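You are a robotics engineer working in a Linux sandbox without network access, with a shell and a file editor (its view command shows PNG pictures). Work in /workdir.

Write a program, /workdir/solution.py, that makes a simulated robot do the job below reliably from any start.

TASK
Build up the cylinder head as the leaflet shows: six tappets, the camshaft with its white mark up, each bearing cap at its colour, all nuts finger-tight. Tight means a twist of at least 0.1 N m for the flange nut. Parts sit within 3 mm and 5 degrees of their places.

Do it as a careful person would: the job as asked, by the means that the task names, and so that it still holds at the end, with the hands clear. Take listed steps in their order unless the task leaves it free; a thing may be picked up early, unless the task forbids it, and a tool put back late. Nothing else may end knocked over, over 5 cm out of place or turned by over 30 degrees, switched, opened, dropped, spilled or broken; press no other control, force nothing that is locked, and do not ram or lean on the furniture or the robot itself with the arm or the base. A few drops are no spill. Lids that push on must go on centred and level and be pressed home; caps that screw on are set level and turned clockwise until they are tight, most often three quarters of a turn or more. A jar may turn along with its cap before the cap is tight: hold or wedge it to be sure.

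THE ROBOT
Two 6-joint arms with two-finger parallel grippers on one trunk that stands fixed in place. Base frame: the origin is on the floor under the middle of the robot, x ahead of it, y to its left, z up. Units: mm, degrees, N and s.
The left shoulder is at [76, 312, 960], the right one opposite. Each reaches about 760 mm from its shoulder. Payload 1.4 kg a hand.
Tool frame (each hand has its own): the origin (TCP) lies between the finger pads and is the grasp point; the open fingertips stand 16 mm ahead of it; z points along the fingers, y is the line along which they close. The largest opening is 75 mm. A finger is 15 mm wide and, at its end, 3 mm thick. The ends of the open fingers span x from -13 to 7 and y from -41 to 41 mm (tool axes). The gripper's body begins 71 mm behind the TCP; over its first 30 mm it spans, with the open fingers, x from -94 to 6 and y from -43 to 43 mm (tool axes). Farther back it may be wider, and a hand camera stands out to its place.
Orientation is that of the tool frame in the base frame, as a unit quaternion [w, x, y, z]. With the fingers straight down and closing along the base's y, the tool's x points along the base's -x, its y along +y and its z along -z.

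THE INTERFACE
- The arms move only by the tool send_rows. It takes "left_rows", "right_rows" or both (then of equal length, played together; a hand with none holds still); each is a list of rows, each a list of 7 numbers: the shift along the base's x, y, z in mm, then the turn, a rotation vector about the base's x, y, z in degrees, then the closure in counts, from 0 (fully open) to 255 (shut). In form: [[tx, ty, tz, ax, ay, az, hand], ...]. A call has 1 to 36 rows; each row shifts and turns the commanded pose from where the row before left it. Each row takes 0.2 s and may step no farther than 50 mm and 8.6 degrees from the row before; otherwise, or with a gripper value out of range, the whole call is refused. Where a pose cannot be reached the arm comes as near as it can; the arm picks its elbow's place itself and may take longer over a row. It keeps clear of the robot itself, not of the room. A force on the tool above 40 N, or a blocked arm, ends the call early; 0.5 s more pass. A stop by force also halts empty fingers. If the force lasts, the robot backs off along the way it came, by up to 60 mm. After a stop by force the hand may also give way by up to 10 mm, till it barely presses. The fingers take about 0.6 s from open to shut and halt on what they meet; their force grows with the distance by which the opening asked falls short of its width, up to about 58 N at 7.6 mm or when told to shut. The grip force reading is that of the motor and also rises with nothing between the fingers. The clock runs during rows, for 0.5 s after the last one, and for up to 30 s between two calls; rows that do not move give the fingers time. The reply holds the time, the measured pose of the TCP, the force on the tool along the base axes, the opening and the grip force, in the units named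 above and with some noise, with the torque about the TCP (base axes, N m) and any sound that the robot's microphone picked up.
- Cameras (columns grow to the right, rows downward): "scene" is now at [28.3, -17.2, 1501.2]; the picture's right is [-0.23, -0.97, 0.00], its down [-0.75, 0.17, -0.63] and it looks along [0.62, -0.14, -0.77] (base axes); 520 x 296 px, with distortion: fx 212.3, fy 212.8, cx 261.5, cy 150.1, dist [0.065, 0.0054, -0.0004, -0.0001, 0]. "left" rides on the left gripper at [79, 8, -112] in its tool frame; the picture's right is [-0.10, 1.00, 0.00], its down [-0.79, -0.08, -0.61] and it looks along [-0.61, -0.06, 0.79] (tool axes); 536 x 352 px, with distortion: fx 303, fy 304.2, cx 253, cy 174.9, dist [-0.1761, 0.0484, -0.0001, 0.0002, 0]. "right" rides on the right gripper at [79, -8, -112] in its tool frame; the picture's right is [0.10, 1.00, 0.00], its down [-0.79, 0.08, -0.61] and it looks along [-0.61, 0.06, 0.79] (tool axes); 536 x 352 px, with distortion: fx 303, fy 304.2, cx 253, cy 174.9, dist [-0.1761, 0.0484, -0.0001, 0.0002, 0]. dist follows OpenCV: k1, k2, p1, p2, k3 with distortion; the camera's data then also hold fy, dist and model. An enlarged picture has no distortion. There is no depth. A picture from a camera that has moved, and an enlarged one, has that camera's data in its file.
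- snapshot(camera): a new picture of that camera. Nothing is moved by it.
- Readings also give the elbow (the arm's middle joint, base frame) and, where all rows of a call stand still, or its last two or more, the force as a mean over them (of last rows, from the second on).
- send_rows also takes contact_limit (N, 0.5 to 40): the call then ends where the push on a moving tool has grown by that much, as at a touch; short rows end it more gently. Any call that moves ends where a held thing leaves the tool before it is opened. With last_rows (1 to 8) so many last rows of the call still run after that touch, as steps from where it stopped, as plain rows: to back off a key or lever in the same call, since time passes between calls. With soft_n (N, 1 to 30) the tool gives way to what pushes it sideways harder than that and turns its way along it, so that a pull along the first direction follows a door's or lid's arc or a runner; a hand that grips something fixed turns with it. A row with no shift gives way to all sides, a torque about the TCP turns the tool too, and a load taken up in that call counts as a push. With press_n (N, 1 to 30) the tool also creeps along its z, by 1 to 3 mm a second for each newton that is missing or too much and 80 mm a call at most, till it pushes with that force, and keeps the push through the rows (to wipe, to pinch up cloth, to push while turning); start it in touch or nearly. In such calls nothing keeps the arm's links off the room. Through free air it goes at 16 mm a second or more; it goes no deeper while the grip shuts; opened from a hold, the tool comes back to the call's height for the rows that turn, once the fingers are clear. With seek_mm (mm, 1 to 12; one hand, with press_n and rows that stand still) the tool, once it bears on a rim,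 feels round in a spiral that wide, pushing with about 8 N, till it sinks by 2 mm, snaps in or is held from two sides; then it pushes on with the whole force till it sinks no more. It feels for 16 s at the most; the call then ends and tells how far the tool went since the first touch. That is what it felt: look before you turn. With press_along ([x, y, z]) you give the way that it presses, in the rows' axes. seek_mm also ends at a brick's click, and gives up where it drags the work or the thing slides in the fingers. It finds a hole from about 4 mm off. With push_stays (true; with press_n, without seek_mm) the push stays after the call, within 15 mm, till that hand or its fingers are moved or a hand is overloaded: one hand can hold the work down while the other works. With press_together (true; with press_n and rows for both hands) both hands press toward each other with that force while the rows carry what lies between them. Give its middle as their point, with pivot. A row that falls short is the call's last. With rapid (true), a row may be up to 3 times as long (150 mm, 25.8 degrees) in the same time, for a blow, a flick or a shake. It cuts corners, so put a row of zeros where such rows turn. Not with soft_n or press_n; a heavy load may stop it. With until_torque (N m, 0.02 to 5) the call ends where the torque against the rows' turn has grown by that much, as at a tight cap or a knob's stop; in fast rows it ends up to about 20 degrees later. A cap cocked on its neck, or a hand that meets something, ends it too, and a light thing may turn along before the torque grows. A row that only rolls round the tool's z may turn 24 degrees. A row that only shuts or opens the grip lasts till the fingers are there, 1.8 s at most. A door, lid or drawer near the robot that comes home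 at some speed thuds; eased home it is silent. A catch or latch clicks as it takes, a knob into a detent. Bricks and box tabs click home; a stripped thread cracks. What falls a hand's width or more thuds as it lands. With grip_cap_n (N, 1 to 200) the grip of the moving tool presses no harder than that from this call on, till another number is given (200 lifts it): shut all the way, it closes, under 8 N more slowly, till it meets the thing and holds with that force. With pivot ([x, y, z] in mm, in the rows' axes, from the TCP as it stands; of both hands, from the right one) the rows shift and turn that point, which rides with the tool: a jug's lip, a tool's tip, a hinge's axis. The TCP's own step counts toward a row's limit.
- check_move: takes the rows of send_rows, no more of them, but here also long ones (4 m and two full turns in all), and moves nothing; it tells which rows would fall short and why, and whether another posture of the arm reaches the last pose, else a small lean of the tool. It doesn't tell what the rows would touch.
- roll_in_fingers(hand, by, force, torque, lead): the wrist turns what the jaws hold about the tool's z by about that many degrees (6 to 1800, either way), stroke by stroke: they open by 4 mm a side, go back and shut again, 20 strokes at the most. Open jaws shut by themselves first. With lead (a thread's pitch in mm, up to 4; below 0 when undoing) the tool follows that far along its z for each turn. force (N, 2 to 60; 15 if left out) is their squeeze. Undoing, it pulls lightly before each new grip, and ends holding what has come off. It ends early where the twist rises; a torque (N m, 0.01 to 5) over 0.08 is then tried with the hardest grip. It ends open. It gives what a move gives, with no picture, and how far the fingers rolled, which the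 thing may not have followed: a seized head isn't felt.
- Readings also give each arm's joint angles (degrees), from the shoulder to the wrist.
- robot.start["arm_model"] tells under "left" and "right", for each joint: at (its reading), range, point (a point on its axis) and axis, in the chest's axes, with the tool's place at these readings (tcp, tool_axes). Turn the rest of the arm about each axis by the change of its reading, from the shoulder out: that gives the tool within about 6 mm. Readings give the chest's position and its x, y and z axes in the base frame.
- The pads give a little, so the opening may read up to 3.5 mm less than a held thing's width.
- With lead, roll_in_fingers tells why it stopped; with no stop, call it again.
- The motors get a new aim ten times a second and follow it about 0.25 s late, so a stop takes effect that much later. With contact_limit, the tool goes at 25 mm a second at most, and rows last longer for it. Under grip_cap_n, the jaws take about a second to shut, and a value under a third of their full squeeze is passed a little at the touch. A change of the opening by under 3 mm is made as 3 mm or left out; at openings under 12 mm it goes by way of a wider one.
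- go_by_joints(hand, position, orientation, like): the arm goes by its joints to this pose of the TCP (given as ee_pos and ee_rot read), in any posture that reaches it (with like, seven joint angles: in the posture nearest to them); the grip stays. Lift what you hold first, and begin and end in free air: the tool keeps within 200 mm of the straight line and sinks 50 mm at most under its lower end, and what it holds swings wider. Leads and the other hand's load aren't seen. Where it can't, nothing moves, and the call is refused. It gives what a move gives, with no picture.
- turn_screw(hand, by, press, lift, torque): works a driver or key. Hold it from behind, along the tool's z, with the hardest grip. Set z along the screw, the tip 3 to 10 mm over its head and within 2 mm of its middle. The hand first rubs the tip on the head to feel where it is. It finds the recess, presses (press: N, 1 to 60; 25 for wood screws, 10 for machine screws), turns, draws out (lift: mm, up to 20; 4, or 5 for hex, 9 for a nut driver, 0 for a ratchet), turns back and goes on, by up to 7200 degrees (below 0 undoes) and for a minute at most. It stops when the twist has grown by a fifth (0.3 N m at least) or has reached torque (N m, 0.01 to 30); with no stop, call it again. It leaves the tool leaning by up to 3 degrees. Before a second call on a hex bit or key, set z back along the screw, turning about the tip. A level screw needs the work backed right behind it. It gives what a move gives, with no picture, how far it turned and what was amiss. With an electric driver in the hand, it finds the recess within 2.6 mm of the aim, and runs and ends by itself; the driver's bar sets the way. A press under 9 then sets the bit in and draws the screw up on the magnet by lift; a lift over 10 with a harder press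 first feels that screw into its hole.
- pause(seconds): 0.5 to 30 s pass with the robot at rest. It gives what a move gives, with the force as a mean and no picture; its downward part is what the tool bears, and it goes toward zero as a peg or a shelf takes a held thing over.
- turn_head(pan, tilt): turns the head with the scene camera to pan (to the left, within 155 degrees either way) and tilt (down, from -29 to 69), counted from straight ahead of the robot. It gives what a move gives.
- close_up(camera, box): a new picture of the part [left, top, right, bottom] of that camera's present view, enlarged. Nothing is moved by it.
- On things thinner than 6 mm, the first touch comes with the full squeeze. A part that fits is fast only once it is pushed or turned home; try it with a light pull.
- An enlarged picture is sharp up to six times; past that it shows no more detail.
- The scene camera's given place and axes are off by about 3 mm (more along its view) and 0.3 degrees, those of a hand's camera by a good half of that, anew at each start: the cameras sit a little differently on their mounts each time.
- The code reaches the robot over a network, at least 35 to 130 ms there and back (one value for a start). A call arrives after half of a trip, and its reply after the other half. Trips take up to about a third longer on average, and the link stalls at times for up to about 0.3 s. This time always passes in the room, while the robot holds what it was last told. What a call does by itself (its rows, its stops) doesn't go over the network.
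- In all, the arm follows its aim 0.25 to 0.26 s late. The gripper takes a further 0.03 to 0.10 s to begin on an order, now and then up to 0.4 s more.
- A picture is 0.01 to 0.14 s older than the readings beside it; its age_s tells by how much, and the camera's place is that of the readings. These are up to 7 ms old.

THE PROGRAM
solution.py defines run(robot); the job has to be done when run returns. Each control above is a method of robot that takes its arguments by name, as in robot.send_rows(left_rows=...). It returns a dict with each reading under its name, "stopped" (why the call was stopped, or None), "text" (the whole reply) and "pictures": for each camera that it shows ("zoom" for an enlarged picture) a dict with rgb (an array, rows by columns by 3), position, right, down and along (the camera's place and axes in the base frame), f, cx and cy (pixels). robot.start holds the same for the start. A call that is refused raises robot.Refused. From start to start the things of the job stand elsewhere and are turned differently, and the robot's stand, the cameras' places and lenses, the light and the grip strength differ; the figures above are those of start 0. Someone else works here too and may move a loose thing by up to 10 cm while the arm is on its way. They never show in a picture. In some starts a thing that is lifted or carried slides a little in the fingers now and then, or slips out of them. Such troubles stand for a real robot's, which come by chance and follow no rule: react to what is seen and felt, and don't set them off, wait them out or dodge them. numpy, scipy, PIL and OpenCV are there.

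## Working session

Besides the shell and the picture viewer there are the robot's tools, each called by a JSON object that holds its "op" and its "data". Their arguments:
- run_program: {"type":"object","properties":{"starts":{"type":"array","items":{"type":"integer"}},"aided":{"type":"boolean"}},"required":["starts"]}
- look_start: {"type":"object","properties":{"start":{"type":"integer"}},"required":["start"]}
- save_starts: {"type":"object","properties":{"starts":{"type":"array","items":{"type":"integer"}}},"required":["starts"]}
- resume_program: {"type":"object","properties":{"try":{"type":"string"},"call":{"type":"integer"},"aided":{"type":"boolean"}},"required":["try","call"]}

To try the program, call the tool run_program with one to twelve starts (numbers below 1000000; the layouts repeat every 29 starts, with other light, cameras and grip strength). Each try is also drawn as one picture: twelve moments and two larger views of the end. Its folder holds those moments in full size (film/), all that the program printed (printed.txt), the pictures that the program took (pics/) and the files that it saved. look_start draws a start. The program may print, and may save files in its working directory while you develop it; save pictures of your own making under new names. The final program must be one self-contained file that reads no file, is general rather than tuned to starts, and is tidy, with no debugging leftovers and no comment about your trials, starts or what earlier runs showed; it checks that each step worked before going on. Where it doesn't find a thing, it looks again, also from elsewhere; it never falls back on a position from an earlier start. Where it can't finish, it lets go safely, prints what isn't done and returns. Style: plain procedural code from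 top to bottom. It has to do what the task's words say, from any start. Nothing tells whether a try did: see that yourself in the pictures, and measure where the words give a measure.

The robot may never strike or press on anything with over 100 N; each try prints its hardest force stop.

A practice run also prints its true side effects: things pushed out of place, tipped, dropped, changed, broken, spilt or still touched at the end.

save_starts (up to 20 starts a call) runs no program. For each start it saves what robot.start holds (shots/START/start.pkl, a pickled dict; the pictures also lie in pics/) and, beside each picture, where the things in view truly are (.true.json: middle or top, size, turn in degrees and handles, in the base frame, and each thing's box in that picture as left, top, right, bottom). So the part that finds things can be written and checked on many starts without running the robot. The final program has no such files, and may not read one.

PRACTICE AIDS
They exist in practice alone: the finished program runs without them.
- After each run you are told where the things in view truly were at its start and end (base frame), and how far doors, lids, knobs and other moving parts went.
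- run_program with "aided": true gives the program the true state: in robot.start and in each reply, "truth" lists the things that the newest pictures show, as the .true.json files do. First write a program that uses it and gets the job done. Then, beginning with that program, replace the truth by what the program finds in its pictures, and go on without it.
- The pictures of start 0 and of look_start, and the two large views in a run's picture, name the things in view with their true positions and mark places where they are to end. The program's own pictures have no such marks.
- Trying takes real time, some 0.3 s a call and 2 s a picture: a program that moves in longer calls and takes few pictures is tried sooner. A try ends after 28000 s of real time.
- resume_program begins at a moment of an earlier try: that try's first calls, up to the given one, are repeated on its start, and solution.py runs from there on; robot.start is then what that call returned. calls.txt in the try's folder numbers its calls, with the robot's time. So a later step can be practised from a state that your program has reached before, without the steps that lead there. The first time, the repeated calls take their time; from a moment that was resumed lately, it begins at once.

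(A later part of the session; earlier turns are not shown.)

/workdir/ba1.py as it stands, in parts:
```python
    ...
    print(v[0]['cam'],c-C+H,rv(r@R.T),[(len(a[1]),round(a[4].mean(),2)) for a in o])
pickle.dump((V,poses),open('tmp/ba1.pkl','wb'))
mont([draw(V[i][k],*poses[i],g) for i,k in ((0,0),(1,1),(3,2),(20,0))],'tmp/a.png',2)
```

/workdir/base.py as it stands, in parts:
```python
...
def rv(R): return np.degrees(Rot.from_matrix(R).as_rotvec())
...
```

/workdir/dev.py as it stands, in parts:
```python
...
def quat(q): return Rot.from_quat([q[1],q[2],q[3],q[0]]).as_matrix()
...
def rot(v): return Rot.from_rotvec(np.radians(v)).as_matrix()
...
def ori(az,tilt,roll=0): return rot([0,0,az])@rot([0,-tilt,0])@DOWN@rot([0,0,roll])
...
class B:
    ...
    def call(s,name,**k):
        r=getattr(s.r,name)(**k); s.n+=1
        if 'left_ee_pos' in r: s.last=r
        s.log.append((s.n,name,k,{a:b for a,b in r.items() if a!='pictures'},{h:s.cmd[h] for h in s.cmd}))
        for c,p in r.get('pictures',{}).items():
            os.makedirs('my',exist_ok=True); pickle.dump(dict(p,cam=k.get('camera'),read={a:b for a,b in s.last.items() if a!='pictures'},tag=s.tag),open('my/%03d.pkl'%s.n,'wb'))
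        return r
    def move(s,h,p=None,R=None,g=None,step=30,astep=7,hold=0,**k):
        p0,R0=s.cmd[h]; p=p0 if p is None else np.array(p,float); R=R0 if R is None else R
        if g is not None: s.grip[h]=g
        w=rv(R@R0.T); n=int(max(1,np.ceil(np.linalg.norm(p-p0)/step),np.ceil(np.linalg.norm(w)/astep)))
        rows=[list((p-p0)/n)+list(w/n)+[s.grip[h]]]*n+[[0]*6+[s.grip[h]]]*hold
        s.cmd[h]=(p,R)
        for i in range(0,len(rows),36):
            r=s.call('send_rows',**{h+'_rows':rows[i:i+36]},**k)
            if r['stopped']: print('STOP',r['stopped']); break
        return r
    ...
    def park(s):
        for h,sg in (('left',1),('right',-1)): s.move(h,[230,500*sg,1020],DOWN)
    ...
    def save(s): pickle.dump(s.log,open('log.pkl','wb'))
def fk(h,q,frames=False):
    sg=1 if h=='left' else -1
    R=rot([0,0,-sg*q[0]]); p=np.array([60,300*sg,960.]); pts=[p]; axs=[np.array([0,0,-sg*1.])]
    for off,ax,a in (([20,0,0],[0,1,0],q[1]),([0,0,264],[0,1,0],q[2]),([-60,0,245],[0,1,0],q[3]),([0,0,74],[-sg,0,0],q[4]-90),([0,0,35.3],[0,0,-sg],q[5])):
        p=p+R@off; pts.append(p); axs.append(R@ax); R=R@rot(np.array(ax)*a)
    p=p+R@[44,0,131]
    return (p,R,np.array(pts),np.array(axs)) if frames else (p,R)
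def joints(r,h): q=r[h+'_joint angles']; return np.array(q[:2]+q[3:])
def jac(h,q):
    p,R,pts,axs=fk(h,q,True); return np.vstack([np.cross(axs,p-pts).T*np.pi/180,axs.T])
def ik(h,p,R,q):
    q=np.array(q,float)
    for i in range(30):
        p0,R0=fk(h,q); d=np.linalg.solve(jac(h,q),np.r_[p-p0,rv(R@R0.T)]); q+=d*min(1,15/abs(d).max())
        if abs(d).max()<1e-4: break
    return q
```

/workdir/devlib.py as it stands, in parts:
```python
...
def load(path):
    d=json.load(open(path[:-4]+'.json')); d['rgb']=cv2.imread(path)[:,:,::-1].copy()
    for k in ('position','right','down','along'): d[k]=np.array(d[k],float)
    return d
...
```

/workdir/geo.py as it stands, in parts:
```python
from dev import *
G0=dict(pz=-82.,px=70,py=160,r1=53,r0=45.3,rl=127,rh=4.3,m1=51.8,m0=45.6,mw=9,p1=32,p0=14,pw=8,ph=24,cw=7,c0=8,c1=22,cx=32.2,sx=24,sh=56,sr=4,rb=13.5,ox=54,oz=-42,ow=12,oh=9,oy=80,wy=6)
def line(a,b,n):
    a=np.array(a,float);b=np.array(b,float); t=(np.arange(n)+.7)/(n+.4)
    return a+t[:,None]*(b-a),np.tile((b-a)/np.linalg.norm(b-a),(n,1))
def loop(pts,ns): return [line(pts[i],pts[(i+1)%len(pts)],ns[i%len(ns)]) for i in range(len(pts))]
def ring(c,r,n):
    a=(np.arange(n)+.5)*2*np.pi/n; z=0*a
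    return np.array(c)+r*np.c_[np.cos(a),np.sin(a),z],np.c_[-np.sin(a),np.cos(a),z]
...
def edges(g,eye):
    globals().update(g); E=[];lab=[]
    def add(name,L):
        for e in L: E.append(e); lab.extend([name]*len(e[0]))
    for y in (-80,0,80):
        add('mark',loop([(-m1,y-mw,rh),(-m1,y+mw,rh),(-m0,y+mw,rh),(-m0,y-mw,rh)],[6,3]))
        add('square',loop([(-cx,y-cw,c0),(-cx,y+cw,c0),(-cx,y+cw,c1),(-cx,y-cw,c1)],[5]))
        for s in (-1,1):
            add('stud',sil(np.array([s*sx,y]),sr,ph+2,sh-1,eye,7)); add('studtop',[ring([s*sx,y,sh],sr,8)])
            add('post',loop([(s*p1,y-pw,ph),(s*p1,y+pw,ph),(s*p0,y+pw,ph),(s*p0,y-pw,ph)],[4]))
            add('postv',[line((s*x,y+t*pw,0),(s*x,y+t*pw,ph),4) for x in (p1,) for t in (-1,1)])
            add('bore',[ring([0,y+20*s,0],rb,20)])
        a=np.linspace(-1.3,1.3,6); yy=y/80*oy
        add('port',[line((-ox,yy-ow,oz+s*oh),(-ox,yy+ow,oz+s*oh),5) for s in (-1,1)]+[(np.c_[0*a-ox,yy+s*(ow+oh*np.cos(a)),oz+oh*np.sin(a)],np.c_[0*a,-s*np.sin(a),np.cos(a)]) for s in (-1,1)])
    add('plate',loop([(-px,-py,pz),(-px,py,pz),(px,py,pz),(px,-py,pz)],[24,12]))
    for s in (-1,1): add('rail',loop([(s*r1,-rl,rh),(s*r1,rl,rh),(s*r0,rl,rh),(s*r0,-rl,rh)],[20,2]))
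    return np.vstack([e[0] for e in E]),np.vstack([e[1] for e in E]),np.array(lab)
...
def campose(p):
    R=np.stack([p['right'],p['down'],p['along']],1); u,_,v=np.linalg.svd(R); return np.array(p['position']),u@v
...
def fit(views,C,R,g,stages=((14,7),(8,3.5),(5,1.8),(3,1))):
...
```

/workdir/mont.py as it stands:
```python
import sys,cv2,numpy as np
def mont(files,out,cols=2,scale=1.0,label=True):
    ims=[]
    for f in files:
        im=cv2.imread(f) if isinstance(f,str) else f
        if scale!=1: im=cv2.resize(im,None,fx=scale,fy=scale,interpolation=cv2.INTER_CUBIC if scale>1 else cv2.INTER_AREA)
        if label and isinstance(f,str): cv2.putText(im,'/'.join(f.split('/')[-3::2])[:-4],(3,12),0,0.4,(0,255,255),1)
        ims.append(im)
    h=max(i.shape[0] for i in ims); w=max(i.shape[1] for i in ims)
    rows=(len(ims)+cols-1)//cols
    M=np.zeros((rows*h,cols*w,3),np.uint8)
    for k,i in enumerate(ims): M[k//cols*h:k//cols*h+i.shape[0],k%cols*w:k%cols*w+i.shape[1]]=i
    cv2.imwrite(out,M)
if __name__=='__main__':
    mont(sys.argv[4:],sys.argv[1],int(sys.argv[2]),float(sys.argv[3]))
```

View /workdir/tmp/a.png

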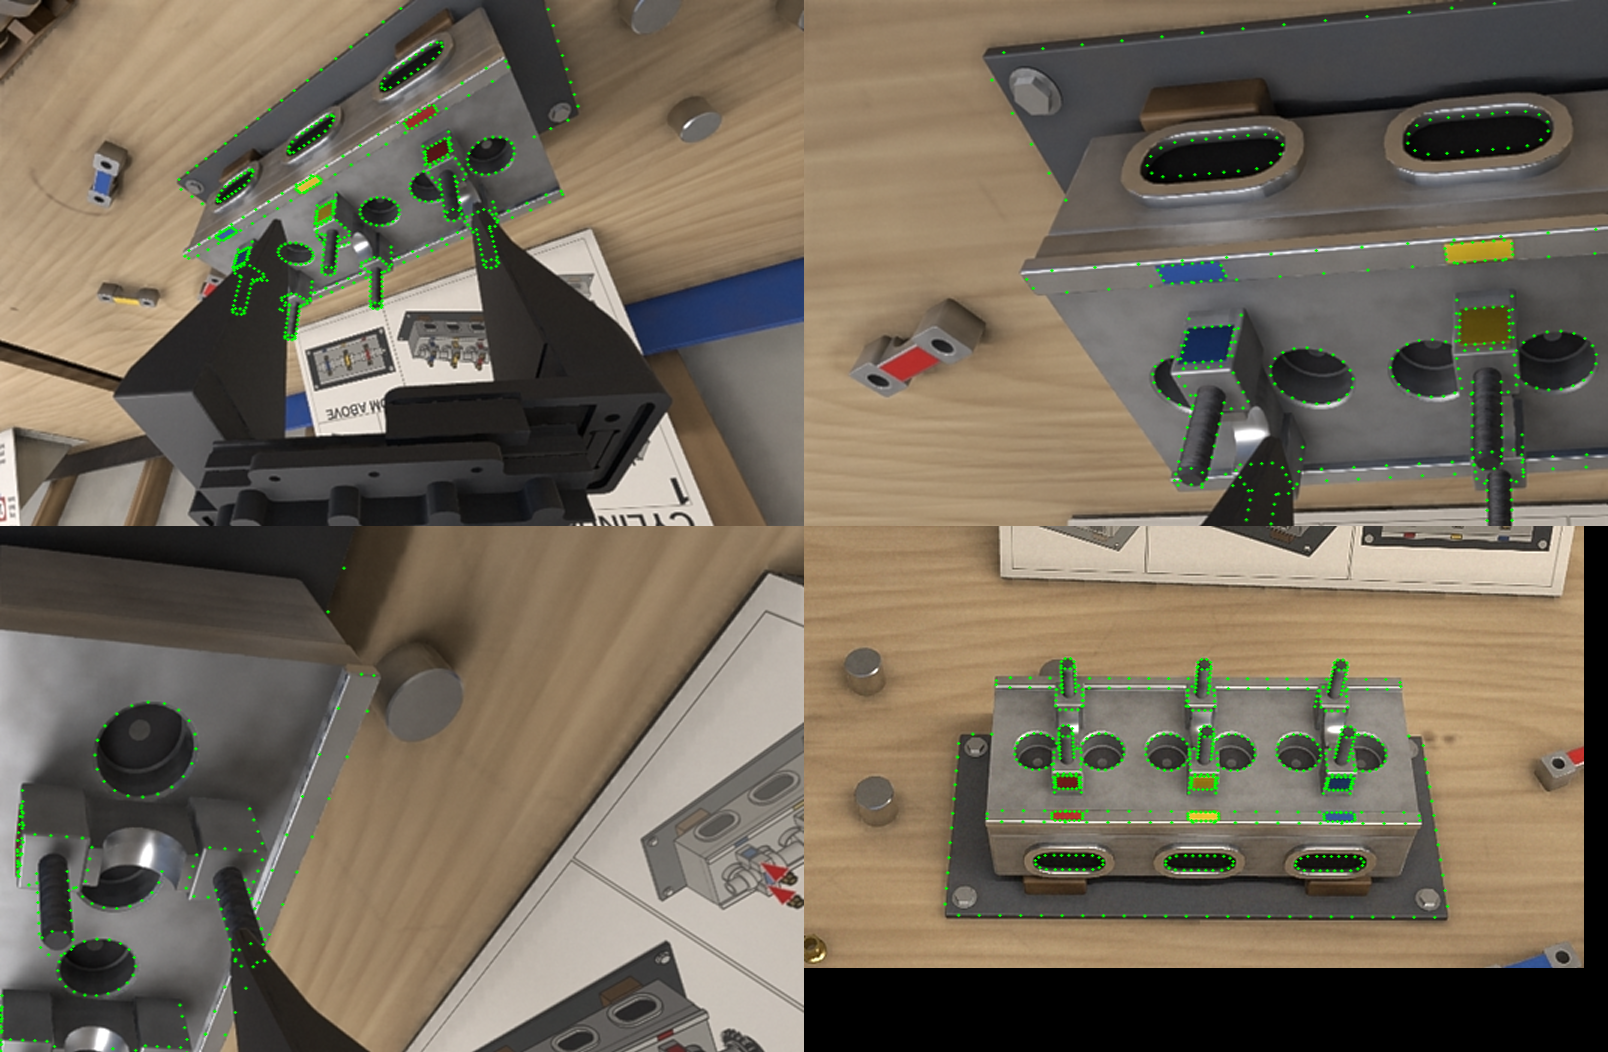

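```bash
cd /workdir; python3 - <<'E'
s=open('geo.py').read()
s=s.replace("oy=80,wy=6)","oy=80,od=3.5,pt=4,py2=160,bx=58,by=148,br=8)")
s=s.replace("""        add('port',[line((-ox,yy-ow,oz+s*oh),(-ox,yy+ow,oz+s*oh),5) for s in (-1,1)]+[(np.c_[0*a-ox,yy+s*(ow+oh*np.cos(a)),oz+oh*np.sin(a)],np.c_[0*a,-s*np.sin(a),np.cos(a)]) for s in (-1,1)])
""","""        L=[line((-ox,yy+s*ow,oz+s*oh),(-ox,yy-s*ow,oz+s*oh),5) for s in (-1,1)]+[(np.c_[0*a-ox,yy+s*(ow+oh*np.cos(a)),oz+s*oh*np.sin(a)],np.c_[0*a,-s*np.sin(a),s*np.cos(a)]) for s in (-1,1)]
        for P,T in L: P[:,0]+=od*((np.cross(T,[1,0,0])*(eye-P)).sum(1)<0)
        add('port',L)
""")
s=s.replace("""    add('plate',loop([(-px,-py,pz),(-px,py,pz),(px,py,pz),(px,-py,pz)],[24,12]))
""","""    L=loop([(-px,-py,pz),(-px,py,pz),(px,py,pz),(px,-py,pz)],[24,12])
    for P,T in L: P[:,2]-=pt*((np.cross([0,0,1],T)*(eye-P)).sum(1)>0)
    add('plate',L)
    add('bolt',[ring([s*bx,t*by,pz+1],br,10) for s in (-1,1) for t in (-1,1)])
""").replace("py2=160,","")
open('geo.py','w').write(s)
E
cat > ba2.py <<'E'
from geo import *
V,poses=pickle.load(open('tmp/ba1.pkl','rb')); del V[8],poses[8]
g=dict(G0); keys=list(g)
for it,stage in enumerate((((8,3),),)*2+(((5,1.8),),)*3+(((3,1),),)*4):
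    N=np.eye(len(keys))*.05; rhs=np.zeros(len(keys)); stat={}
    for k,v in enumerate(V):
        C,R,out=fit(v,*poses[k],g,stage); poses[k]=(C,R)
        P,T,lab=edges(g,C); dP=np.array([(edges({**g,a:g[a]+.01},C)[0]-P)/.01 for a in keys])
        A=[];Bm=[];b=[]
        for p,i,n,tg,w,r in out:
            c=(P[i]-C)@R; d=np.c_[n,-(n*c[:,:2]).sum(1)/c[:,2]]*p['f']/c[:,2:]; sw=np.sqrt(w)[:,None]
            A.append(np.c_[d,np.cross(c,d)*np.pi/180]*sw); Bm.append(np.einsum('kij,ij->ik',dP[:,i]@R,d)*sw); b.append(r*sw[:,0])
            for l,ww,rr in zip(lab[i],w,r): stat.setdefault(l,[]).append((ww,rr))
        A=np.vstack(A);Bm=np.vstack(Bm);b=np.concatenate(b); Q=np.linalg.qr(A)[0]; Bm=Bm-Q@(Q.T@Bm)
        N+=Bm.T@Bm; rhs+=Bm.T@b
    for a,x in zip(keys,np.linalg.solve(N,rhs)): g[a]+=x
print({a:round(float(x),2) for a,x in g.items()})
for l,s in stat.items(): s=np.array(s); print(l,len(s),'w %.2f rms %.2f'%(s[:,0].mean(),np.sqrt((s[:,0]*s[:,1]**2).sum()/s[:,0].sum())),end='; ')
pickle.dump((V,poses,g),open('tmp/ba2.pkl','wb'))
H=np.array([475,-50,826.]);print()
for v,(c,r) in zip(V,poses):
    C,R=campose(v[0]); h=v[0]['cam']
    if h=='scene': print(c-C+H,rv(r@R.T)); continue
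    T=np.array(v[0]['read'][h+'_ee_pos']); print(h,c+H+r@R.T@(T-C)-T,rv(r@R.T),joints(v[0]['read'],h))
E
time python3 ba2.py
```

```text
{'pz': -82.46, 'px': 69.65, 'py': 159.52, 'r1': 53.74, 'r0': 45.36, 'rl': 127.86, 'rh': 4.67, 'm1': 52.61, 'm0': 45.85, 'mw': 9.06, 'p1': 32.9, 'p0': 15.06, 'pw': 8.8, 'ph': 26.08, 'cw': 6.93, 'c0': 9.21, 'c1': 23.23, 'cx': 33.3, 'sx': 24.01, 'sh': 55.75, 'sr': 3.88, 'rb': 13.2, 'ox': 55.73, 'oz': -39.84, 'ow': 9.5, 'oh': 12.75, 'oy': 80.0, 'od': 3.43, 'pt': 5.78, 'bx': 57.87, 'by': 147.78, 'br': 7.83}
mark 1651 w 0.66 rms 0.47; stud 1967 w 0.74 rms 0.32; post 2271 w 0.50 rms 0.57; postv 1024 w 0.47 rms 0.59; bore 2823 w 0.71 rms 0.36; port 1288 w 0.68 rms 0.46; square 1584 w 0.65 rms 0.43; studtop 997 w 0.51 rms 0.55; plate 1028 w 0.58 rms 0.40; bolt 637 w 0.67 rms 0.39; rail 2357 w 0.55 rms 0.52; 
left [-3.2  3.9 -3.4] [-0.9  0.5  1.1] [39.1 38.1 64.4 63.2 91.6  8.3]
left [-4.1  2.8 -4.4] [-0.8  0.4  1. ] [ 46.6  44.9  52.7  67.2 103.6  44. ]
left [-2.4  5.8 -6.6] [-0.5  0.7  0.9] [47.4 44.5 59.4 48.2 94.7  7.2]
left [-2.1  3.5 -3.3] [-1.   0.3  1.3] [ 34.5  44.7  52.2  74.8  83.4 -44.5]
left [-1.1  2.2 -3.4] [-1.1  0.4  1.5] [ 34.5  45.6  52.   80.9  89.  -74.8]
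left [-0.3  3.7 -4.9] [-1.1  0.6  1.5] [ 40.   45.   60.4  73.5 104.  -99.5]
left [-1.1  3.9 -4.5] [-0.9  0.3  1.3] [ 40.7  56.5  34.   86.9 102.1 -49.7]
left [-1.4  5.6 -5.3] [-1.   0.9  0.3] [ 46.5  24.6 107.3  10.  108.  -85.8]
left [-1.7  5.7 -1.9] [-1.2  1.2  0.8] [  34.3   22.7  100.8   27.6   84.6 -116.6]
right [-1.2 -0.2 -4.8] [-0.9 -0.3 -1.5] [28.  24.3 86.7 54.8 88.8 -2.1]
right [ 1.   0.2 -4.9] [-0.9 -0.5 -1.5] [ 37.   26.7  82.9  53.5 101.1  34.8]
right [-0.8 -1.3 -6.4] [-1.  -0.  -1.7] [38.  26.6 86.7 37.4 89.6 -0.9]
right [-3.   0.1 -4. ] [-1.2 -0.1 -1.1] [ 23.3  31.4  75.   67.5  81.4 -55.9]
right [-2.1 -1.7 -3.1] [-0.8 -0.1 -1.1] [ 23.3  31.9  74.4  72.2  89.2 -86.3]
right [-0.9 -4.8 -3.4] [-0.7 -0.3 -1.3] [  29.1   29.9   84.5   61.8  103.1 -110.7]
right [ 0.1  2.2 -5.3] [-1.3 -0.4 -1. ] [26.9 33.5 74.1 65.8 96.3 35.4]
right [-0.3 -1.  -6.7] [-0.4  0.3 -1.7] [ 31.8  11.4 114.5  10.6  92.1   2.1]
right [ 0.9 -0.  -4.7] [-1.4 -0.9 -1.3] [35.9 41.9 56.2 80.8 90.6 15.9]
right [-3.1  0.3 -6.4] [-1.1  0.4 -1.3] [ 22.5  24.4  90.1  42.3  73.1 -33.3]
[-1.   0.2  0.2] [-0.1 -0.3  0.2]
real	0m24.552s
user	0m23.529s
sys	0m0.630s
```

```bash
cd /workdir; cat > fric.py <<'E'
from dev import *
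L=pickle.load(open('runs/007_start16/log.pkl','rb'))
np.set_printoptions(precision=2)
import matplotlib; matplotlib.use('Agg'); import matplotlib.pyplot as plt
fig,ax=plt.subplots(2,6,figsize=(18,6))
for r,h in enumerate(('left','right')):
    E=[e for e in L if e[1]=='send_rows' and h+'_rows' in e[2]][-72:-1]
    q=np.array([ik(h,np.array(e[3][h+'_ee_pos']),quat(e[3][h+'_ee_rot']),joints(e[3],h)) for e in E])
    qc=np.array([ik(h,*e[4][h],joints(e[3],h)) for e in E]); n=[len(e[2][h+'_rows']) for e in E]
    for j in range(6): ax[r,j].scatter(np.diff(q[:,j]),(qc-q)[1:,j],c=n[1:],s=12); ax[r,j].grid()
plt.tight_layout(); plt.savefig('tmp/a.png',dpi=80)
E
python3 fric.py
```

```text
Traceback (most recent call last):
  File "/workdir/fric.py", line 4, in <module>
    import matplotlib; matplotlib.use('Agg'); import matplotlib.pyplot as plt
    ^^^^^^^^^^^^^^^^^
ModuleNotFoundError: No module named 'matplotlib'
```

```bash
cd /workdir
cat > plot.py <<'E'
import cv2,numpy as np
from mont import mont
def scat(series,title='',w=300,h=260,line=False):
    im=np.full((h,w,3),255,'u1'); X=np.concatenate([s[0] for s in series]);Y=np.concatenate([s[1] for s in series])
    x0,x1,y0,y1=X.min(),X.max()+1e-9,Y.min(),Y.max()+1e-9
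    f=lambda x,y:(int(10+(x-x0)/(x1-x0)*(w-20)),int(h-15-(y-y0)/(y1-y0)*(h-35)))
    cv2.line(im,f(x0,0),f(x1,0),(190,)*3);cv2.line(im,f(0,y0),f(0,y1),(190,)*3)
    for s,c in zip(series,[(200,0,0),(0,0,220),(0,150,0),(0,0,0),(200,0,200),(0,160,200)]):
        pts=[f(x,y) for x,y in zip(*s)]
        for p in pts: cv2.circle(im,p,2,c,-1)
        if line: cv2.polylines(im,[np.array(pts)],False,c)
    cv2.putText(im,'%s x%.2f..%.2f y%.2f..%.2f'%(title,x0,x1,y0,y1),(2,12),0,.4,(0,0,0)); return im
E
cat > fric.py <<'E'
from dev import *
from plot import *
L=pickle.load(open('runs/007_start16/log.pkl','rb')); ims=[]
for r,h in enumerate(('left','right')):
    E=[e for e in L if e[1]=='send_rows' and h+'_rows' in e[2]][-72:-1]
    q=np.array([ik(h,np.array(e[3][h+'_ee_pos']),quat(e[3][h+'_ee_rot']),joints(e[3],h)) for e in E])
    # commanded pose by integrating rows, with the unknown start fitted
    from scipy.optimize import least_squares
    def cmds(x):
        p=np.array(E[0][3][h+'_ee_pos'])+x[:3]; R=rot(x[3:])@quat(E[0][3][h+'_ee_rot']); out=[(p,R)]
        for e in E[1:]:
            for w in e[2][h+'_rows']: p=p+w[:3]; R=rot(w[3:6])@R
            out.append((p,R))
        return out
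    s=least_squares(lambda x:np.concatenate([np.r_[p-e[3][h+'_ee_pos'],5*rv(R@quat(e[3][h+'_ee_rot']).T)] for (p,R),e in zip(cmds(x),E)]),np.zeros(6))
    qc=np.array([ik(h,*c,qq) for c,qq in zip(cmds(s.x),q)]); n=np.array([sum(not any(w[:6]) for w in e[2][h+'_rows']) for e in E])[1:]
    for j in range(6): ims.append(scat([(np.diff(q[:,j])[n==k],(qc-q)[1:,j][n==k]) for k in range(3)],'%s%d'%(h[0],j),w=265))
mont(ims,'tmp/a.png',6)
E
python3 fric.py
```

```text
(no output)
```

View /workdir/tmp/a.png

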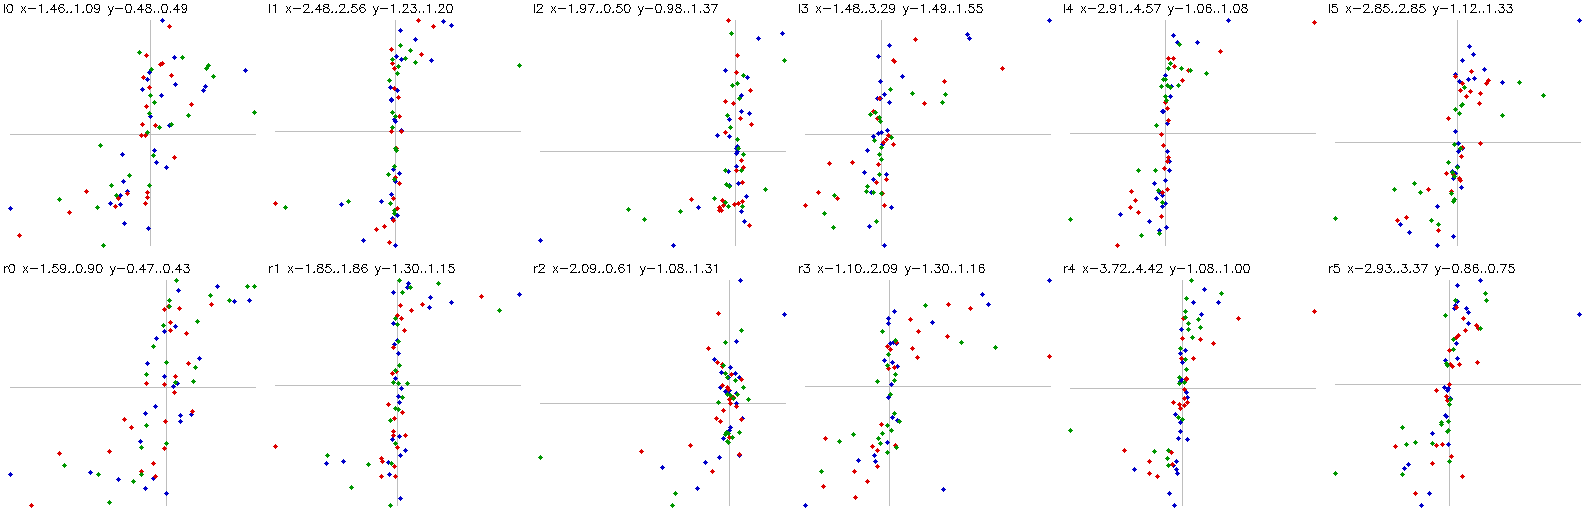

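```bash
cd /workdir
cp dev.py solution.py; cat >> solution.py <<'E'
import itertools
def qest(r,h):
    q=joints(r,h); p,R=fk(h,q); J=jac(h,q); w=np.array([1/.08]*3+[1/.06]*3)
    e=np.r_[np.array(r[h+'_ee_pos'])-p,rv(quat(r[h+'_ee_rot'])@R.T)]
    A=np.vstack([J*w[:,None],np.eye(6)/.03]); return q+np.linalg.lstsq(A,np.r_[e*w,np.zeros(6)],rcond=None)[0]
def sendq(b,h,qs):
    rows=[]
    for q in qs:
        p,R=fk(h,q); p0,R0=b.cmd[h]; rows.append(list(p-p0)+list(rv(R@R0.T))+[0]); b.cmd[h]=(p,R)
    return b.call('send_rows',**{h+'_rows':rows})
def run(robot):
    b=B(robot); b.park(); h='left'; out={}
    b.move(h,[500,100,930],ori(-20,30)); q0=ik(h,*b.cmd[h],joints(b.last,h))
    T=[]; q=q0.copy()
    for s in [1]*25+[-1]*40:
        q=q+s*.1*np.array([.5,1,-1,1,1,1]); sendq(b,h,[q]); T.append((q-q0,qest(b.last,h)-q0,jac(h,q).T@np.r_[np.array(b.last[h+'_wrist_force'])/1000*180/np.pi,b.last[h+'_torque']]))
    out['ramp']=np.array(T); rng=np.random.default_rng(0)
    D=np.array([.35,1,1,1,.7,.6])
    for name,amps in (('shake8',np.linspace(2.4,.8,8)),('shake16',np.linspace(2.4,.8,16)),('shakeslow',np.linspace(1.5,.7,8))):
        T=[]
        for i in range(10):
            qt=q0+rng.normal(size=6)*[1,.7,.7,1,1,1]
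            qs=[qt+D*[1,1,-1,1,1,1]*a*(-1)**k for k,a in enumerate(amps) for _ in range(2 if name=='shakeslow' else 1)]
            sendq(b,h,[qt]+qs+[qt]); T.append(np.r_[qest(b.last,h)-qt,np.array(b.last[h+'_ee_pos'])-fk(h,qt)[0]])
        np.set_printoptions(precision=2); print(name,np.mean(T,0),np.std(T,0))
    U=D.copy(); L=-D.copy(); sig=np.array([.06,.12,.12,.12,.12,.12]); W=np.array([1,1,.3,.6,.6,.3])
    for i in range(14):
        qt=q0+rng.normal(size=6)*[1,.7,.7,1,1,1]; pt,Rt=fk(h,qt); errs=[]
        for it in range(9):
            q=qest(b.last,h); e=np.r_[pt-b.last[h+'_ee_pos'],rv(Rt@fk(h,q)[1].T)]; errs.append(np.hypot(*e[:2]))
            if errs[-1]<.35 and abs(e[2])<2: break
            J=jac(h,q)*W[:,None]; best=None
            for S in itertools.product((False,True),repeat=6):
                S=np.array(S)
                if not S.any(): continue
                d=np.zeros(6); d[S]=np.linalg.lstsq(J[:,S],e*W,rcond=None)[0]
                c=((J@d-e*W)**2).sum()+((J*(sig+.1*abs(d))*S)**2).sum()
                if best is None or c<best[0]: best=(c,d)
            d=best[1]; qc=q+d+np.where(d>0,U,np.where(d<0,L,(U+L)/2)); sendq(b,h,[qc,qc]); q1=qest(b.last,h)
            m=q1-q
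            for j in range(6):
                if d[j]==0: continue
                E=U if d[j]>0 else L
                E[j]+=(.7 if abs(m[j])>.05 else 1)*(qc[j]-q1[j]-E[j])
        print(np.array(errs),e[2:],U,L)
    pickle.dump(out,open('out.pkl','wb')); b.save()
E
```

```text
(no output)
```

{"op": "run_program", "data": {"starts": [5]}}

```text
start 5: the program ran to its end; ended at 263 s after 186 calls; force stops 0; side effects: none; picture: runs/008_start5/film.png
truly, at the start (base frame, mm): bucket tappet middle [531.0, 200.0, 752.0], turned 66.0 degrees; bucket tappet middle [451.0, 322.0, 752.0], turned -66.0 degrees; bucket tappet middle [505.0, 354.0, 752.0], turned 127.0 degrees; bucket tappet middle [648.0, 241.0, 752.0], turned 37.0 degrees; bucket tappet middle [519.0, 286.0, 752.0], turned 81.0 degrees; bucket tappet middle [679.0, 405.0, 752.0], turned 134.0 degrees; camshaft middle [411.0, -155.0, 775.0], turned -83.0 degrees; red-marked bearing cap middle [550.0, -265.0, 749.0], turned -11.0 degrees; yellow-marked bearing cap middle [709.0, -331.0, 749.0], turned -119.0 degrees; blue-marked bearing cap middle [630.0, -241.0, 749.0], turned -38.0 degrees; flange nut middle [426.0, 223.0, 745.0], turned 95.0 degrees; flange nut middle [352.0, 210.0, 745.0], turned -154.0 degrees; flange nut middle [392.0, 290.0, 745.0], turned -14.0 degrees; flange nut middle [442.0, 127.0, 745.0], turned -24.0 degrees; flange nut middle [580.0, 282.0, 745.0], turned -47.0 degrees; flange nut middle [420.0, 371.0, 745.0], turned 2.0 degrees
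truly, at the end (base frame, mm): bucket tappet middle [531.0, 200.0, 752.0], turned 66.0 degrees; bucket tappet middle [451.0, 322.0, 752.0], turned -66.0 degrees; bucket tappet middle [505.0, 354.0, 752.0], turned 127.0 degrees; bucket tappet middle [648.0, 241.0, 752.0], turned 37.0 degrees; bucket tappet middle [519.0, 286.0, 752.0], turned 81.0 degrees; bucket tappet middle [679.0, 405.0, 752.0], turned 134.0 degrees; camshaft middle [411.0, -155.0, 775.0], turned -83.0 degrees; red-marked bearing cap middle [550.0, -265.0, 749.0], turned -11.0 degrees; yellow-marked bearing cap middle [709.0, -331.0, 749.0], turned -119.0 degrees; blue-marked bearing cap middle [630.0, -241.0, 749.0], turned -38.0 degrees; flange nut middle [426.0, 223.0, 745.0], turned 95.0 degrees; flange nut middle [352.0, 210.0, 745.0], turned -154.0 degrees; flange nut middle [392.0, 290.0, 745.0], turned -14.0 degrees; flange nut middle [442.0, 127.0, 745.0], turned -24.0 degrees; flange nut middle [580.0, 282.0, 745.0], turned -47.0 degrees; flange nut middle [420.0, 371.0, 745.0], turned 2.0 degrees
shake8 [-0.06  0.23  0.08  0.29  0.01 -0.11 -1.22  1.33 -2.69] [0.11 0.34 0.22 0.14 0.11 0.2  0.8  1.15 2.61]
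shake16 [-0.15  0.32  0.13  0.23 -0.07 -0.18 -1.06  1.81 -3.64] [0.07 0.32 0.22 0.15 0.06 0.15 0.6  0.61 2.9 ]
shakeslow [-0.15  0.04  0.12  0.28 -0.11 -0.15 -1.1   1.72 -1.46] [0.06 0.21 0.19 0.13 0.05 0.08 0.4  0.4  1.25]
[9.34 2.3  0.27] [ 1.67 -0.04 -1.06  0.58] [0.35 1.   1.   1.   0.44 0.69] [-0.26 -1.54 -1.   -1.   -0.7  -0.6 ]
[0.92 1.32 0.91 0.98 0.04] [-0.77 -0.86 -0.27  0.97] [0.35 0.99 1.   1.12 0.44 0.75] [-0.26 -1.54 -1.   -0.92 -0.69 -0.64]
[13.17  1.19  0.55  0.43  0.65  1.16  1.06  1.01  0.16] [-0.69  0.48 -0.66  0.39] [0.25 1.35 1.   1.05 0.46 0.94] [-0.26 -1.24 -1.   -1.11 -0.49 -0.54]
[15.26  2.72  0.73  0.7   0.51  0.56  0.71  3.14  0.39] [ 0.34  0.46 -0.63  0.37] [0.25 1.42 1.   0.48 0.55 0.73] [-0.08 -1.24 -1.   -1.38 -0.37 -0.36]
[8.28 1.93 0.51 0.51 0.51 0.39 0.3 ] [-0.35  1.14 -1.2   0.63] [0.4  1.42 1.   0.48 0.55 0.86] [-0.08 -1.18 -1.   -1.38 -0.37 -0.36]
[8.88 0.71 1.01 0.3 ] [ 1.59  0.26 -0.45 -0.21] [0.4  1.45 1.   0.56 0.79 0.91] [-0.08 -1.18 -1.   -1.38 -0.37 -0.43]
[9.67 0.58 0.3  0.94 1.03 1.02 0.59 0.24 0.41] [-0.02  0.21 -0.34 -0.92] [0.4  1.27 1.   0.65 0.79 0.83] [-0.08 -1.25 -1.   -1.52 -0.37 -0.61]
[9.88 2.75 2.07 1.63 1.39 0.7  0.48 0.54 0.54] [ 1.1  -0.87 -0.11  0.44] [0.4  1.4  1.   0.74 0.71 1.  ] [-0.18 -1.49 -1.   -0.85 -0.37 -0.56]
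[12.69  3.16  0.53  0.36  0.38  0.36  0.57  1.08  0.73] [ 0.76  0.4  -0.47 -0.28] [0.4  1.4  1.   0.74 0.71 0.78] [-0.18 -1.65 -1.   -1.3  -0.16 -0.55]
[3.87 0.38 1.04 0.46 0.32] [ 0.75 -1.47  0.66 -1.47] [0.4  1.4  1.   0.74 0.71 0.81] [-0.18 -1.67 -1.   -1.3  -0.14 -0.52]
[13.13  2.69  2.37  1.99  0.5   0.46  0.37  1.67  0.52] [ 0.15  1.02 -0.28  0.25] [0.47 1.22 0.76 0.64 0.73 0.85] [-0.18 -1.27 -1.   -0.99 -0.14 -0.56]
[10.77  2.24  0.39  0.34] [-0.37  0.42  0.72 -0.11] [0.47 1.28 0.76 0.74 0.73 1.  ] [-0.01 -1.27 -1.   -0.92 -0.32 -0.56]
[18.48  1.01  0.88  0.36  0.22] [-0.09 -0.02  0.41 -0.54] [0.34 1.28 0.76 0.92 0.63 0.96] [-0.01 -1.55 -1.   -0.92 -0.37 -0.58]
[17.45  1.36  0.85  2.46  2.06  1.21  0.89  1.41  1.22] [-0.88 -0.37  1.48  0.17] [0.34 1.21 0.76 0.69 0.63 0.9 ] [-0.09 -1.55 -1.   -0.92 -0.37 -0.44]
```

```bash
cd /workdir; d=$(ls -d runs/*|tail -1); head -4 $d/printed.txt; python3 - <<'E'
from plot import *
import pickle,glob
T=pickle.load(open(sorted(glob.glob('runs/*'))[-1]+'/out.pkl','rb'))['ramp']
mont([scat([(T[:,0,j],T[:,1,j])],'q%d'%j,w=265,line=True) for j in range(6)]+[scat([(T[:,0,j]-T[:,1,j],T[:,2,j])],'tau',w=265) for j in range(6)],'tmp/a.png',6)
E
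```

```text
shake8 [-0.06  0.23  0.08  0.29  0.01 -0.11 -1.22  1.33 -2.69] [0.11 0.34 0.22 0.14 0.11 0.2  0.8  1.15 2.61]
shake16 [-0.15  0.32  0.13  0.23 -0.07 -0.18 -1.06  1.81 -3.64] [0.07 0.32 0.22 0.15 0.06 0.15 0.6  0.61 2.9 ]
shakeslow [-0.15  0.04  0.12  0.28 -0.11 -0.15 -1.1   1.72 -1.46] [0.06 0.21 0.19 0.13 0.05 0.08 0.4  0.4  1.25]
[9.34 2.3  0.27] [ 1.67 -0.04 -1.06  0.58] [0.35 1.   1.   1.   0.44 0.69] [-0.26 -1.54 -1.   -1.   -0.7  -0.6 ]
```

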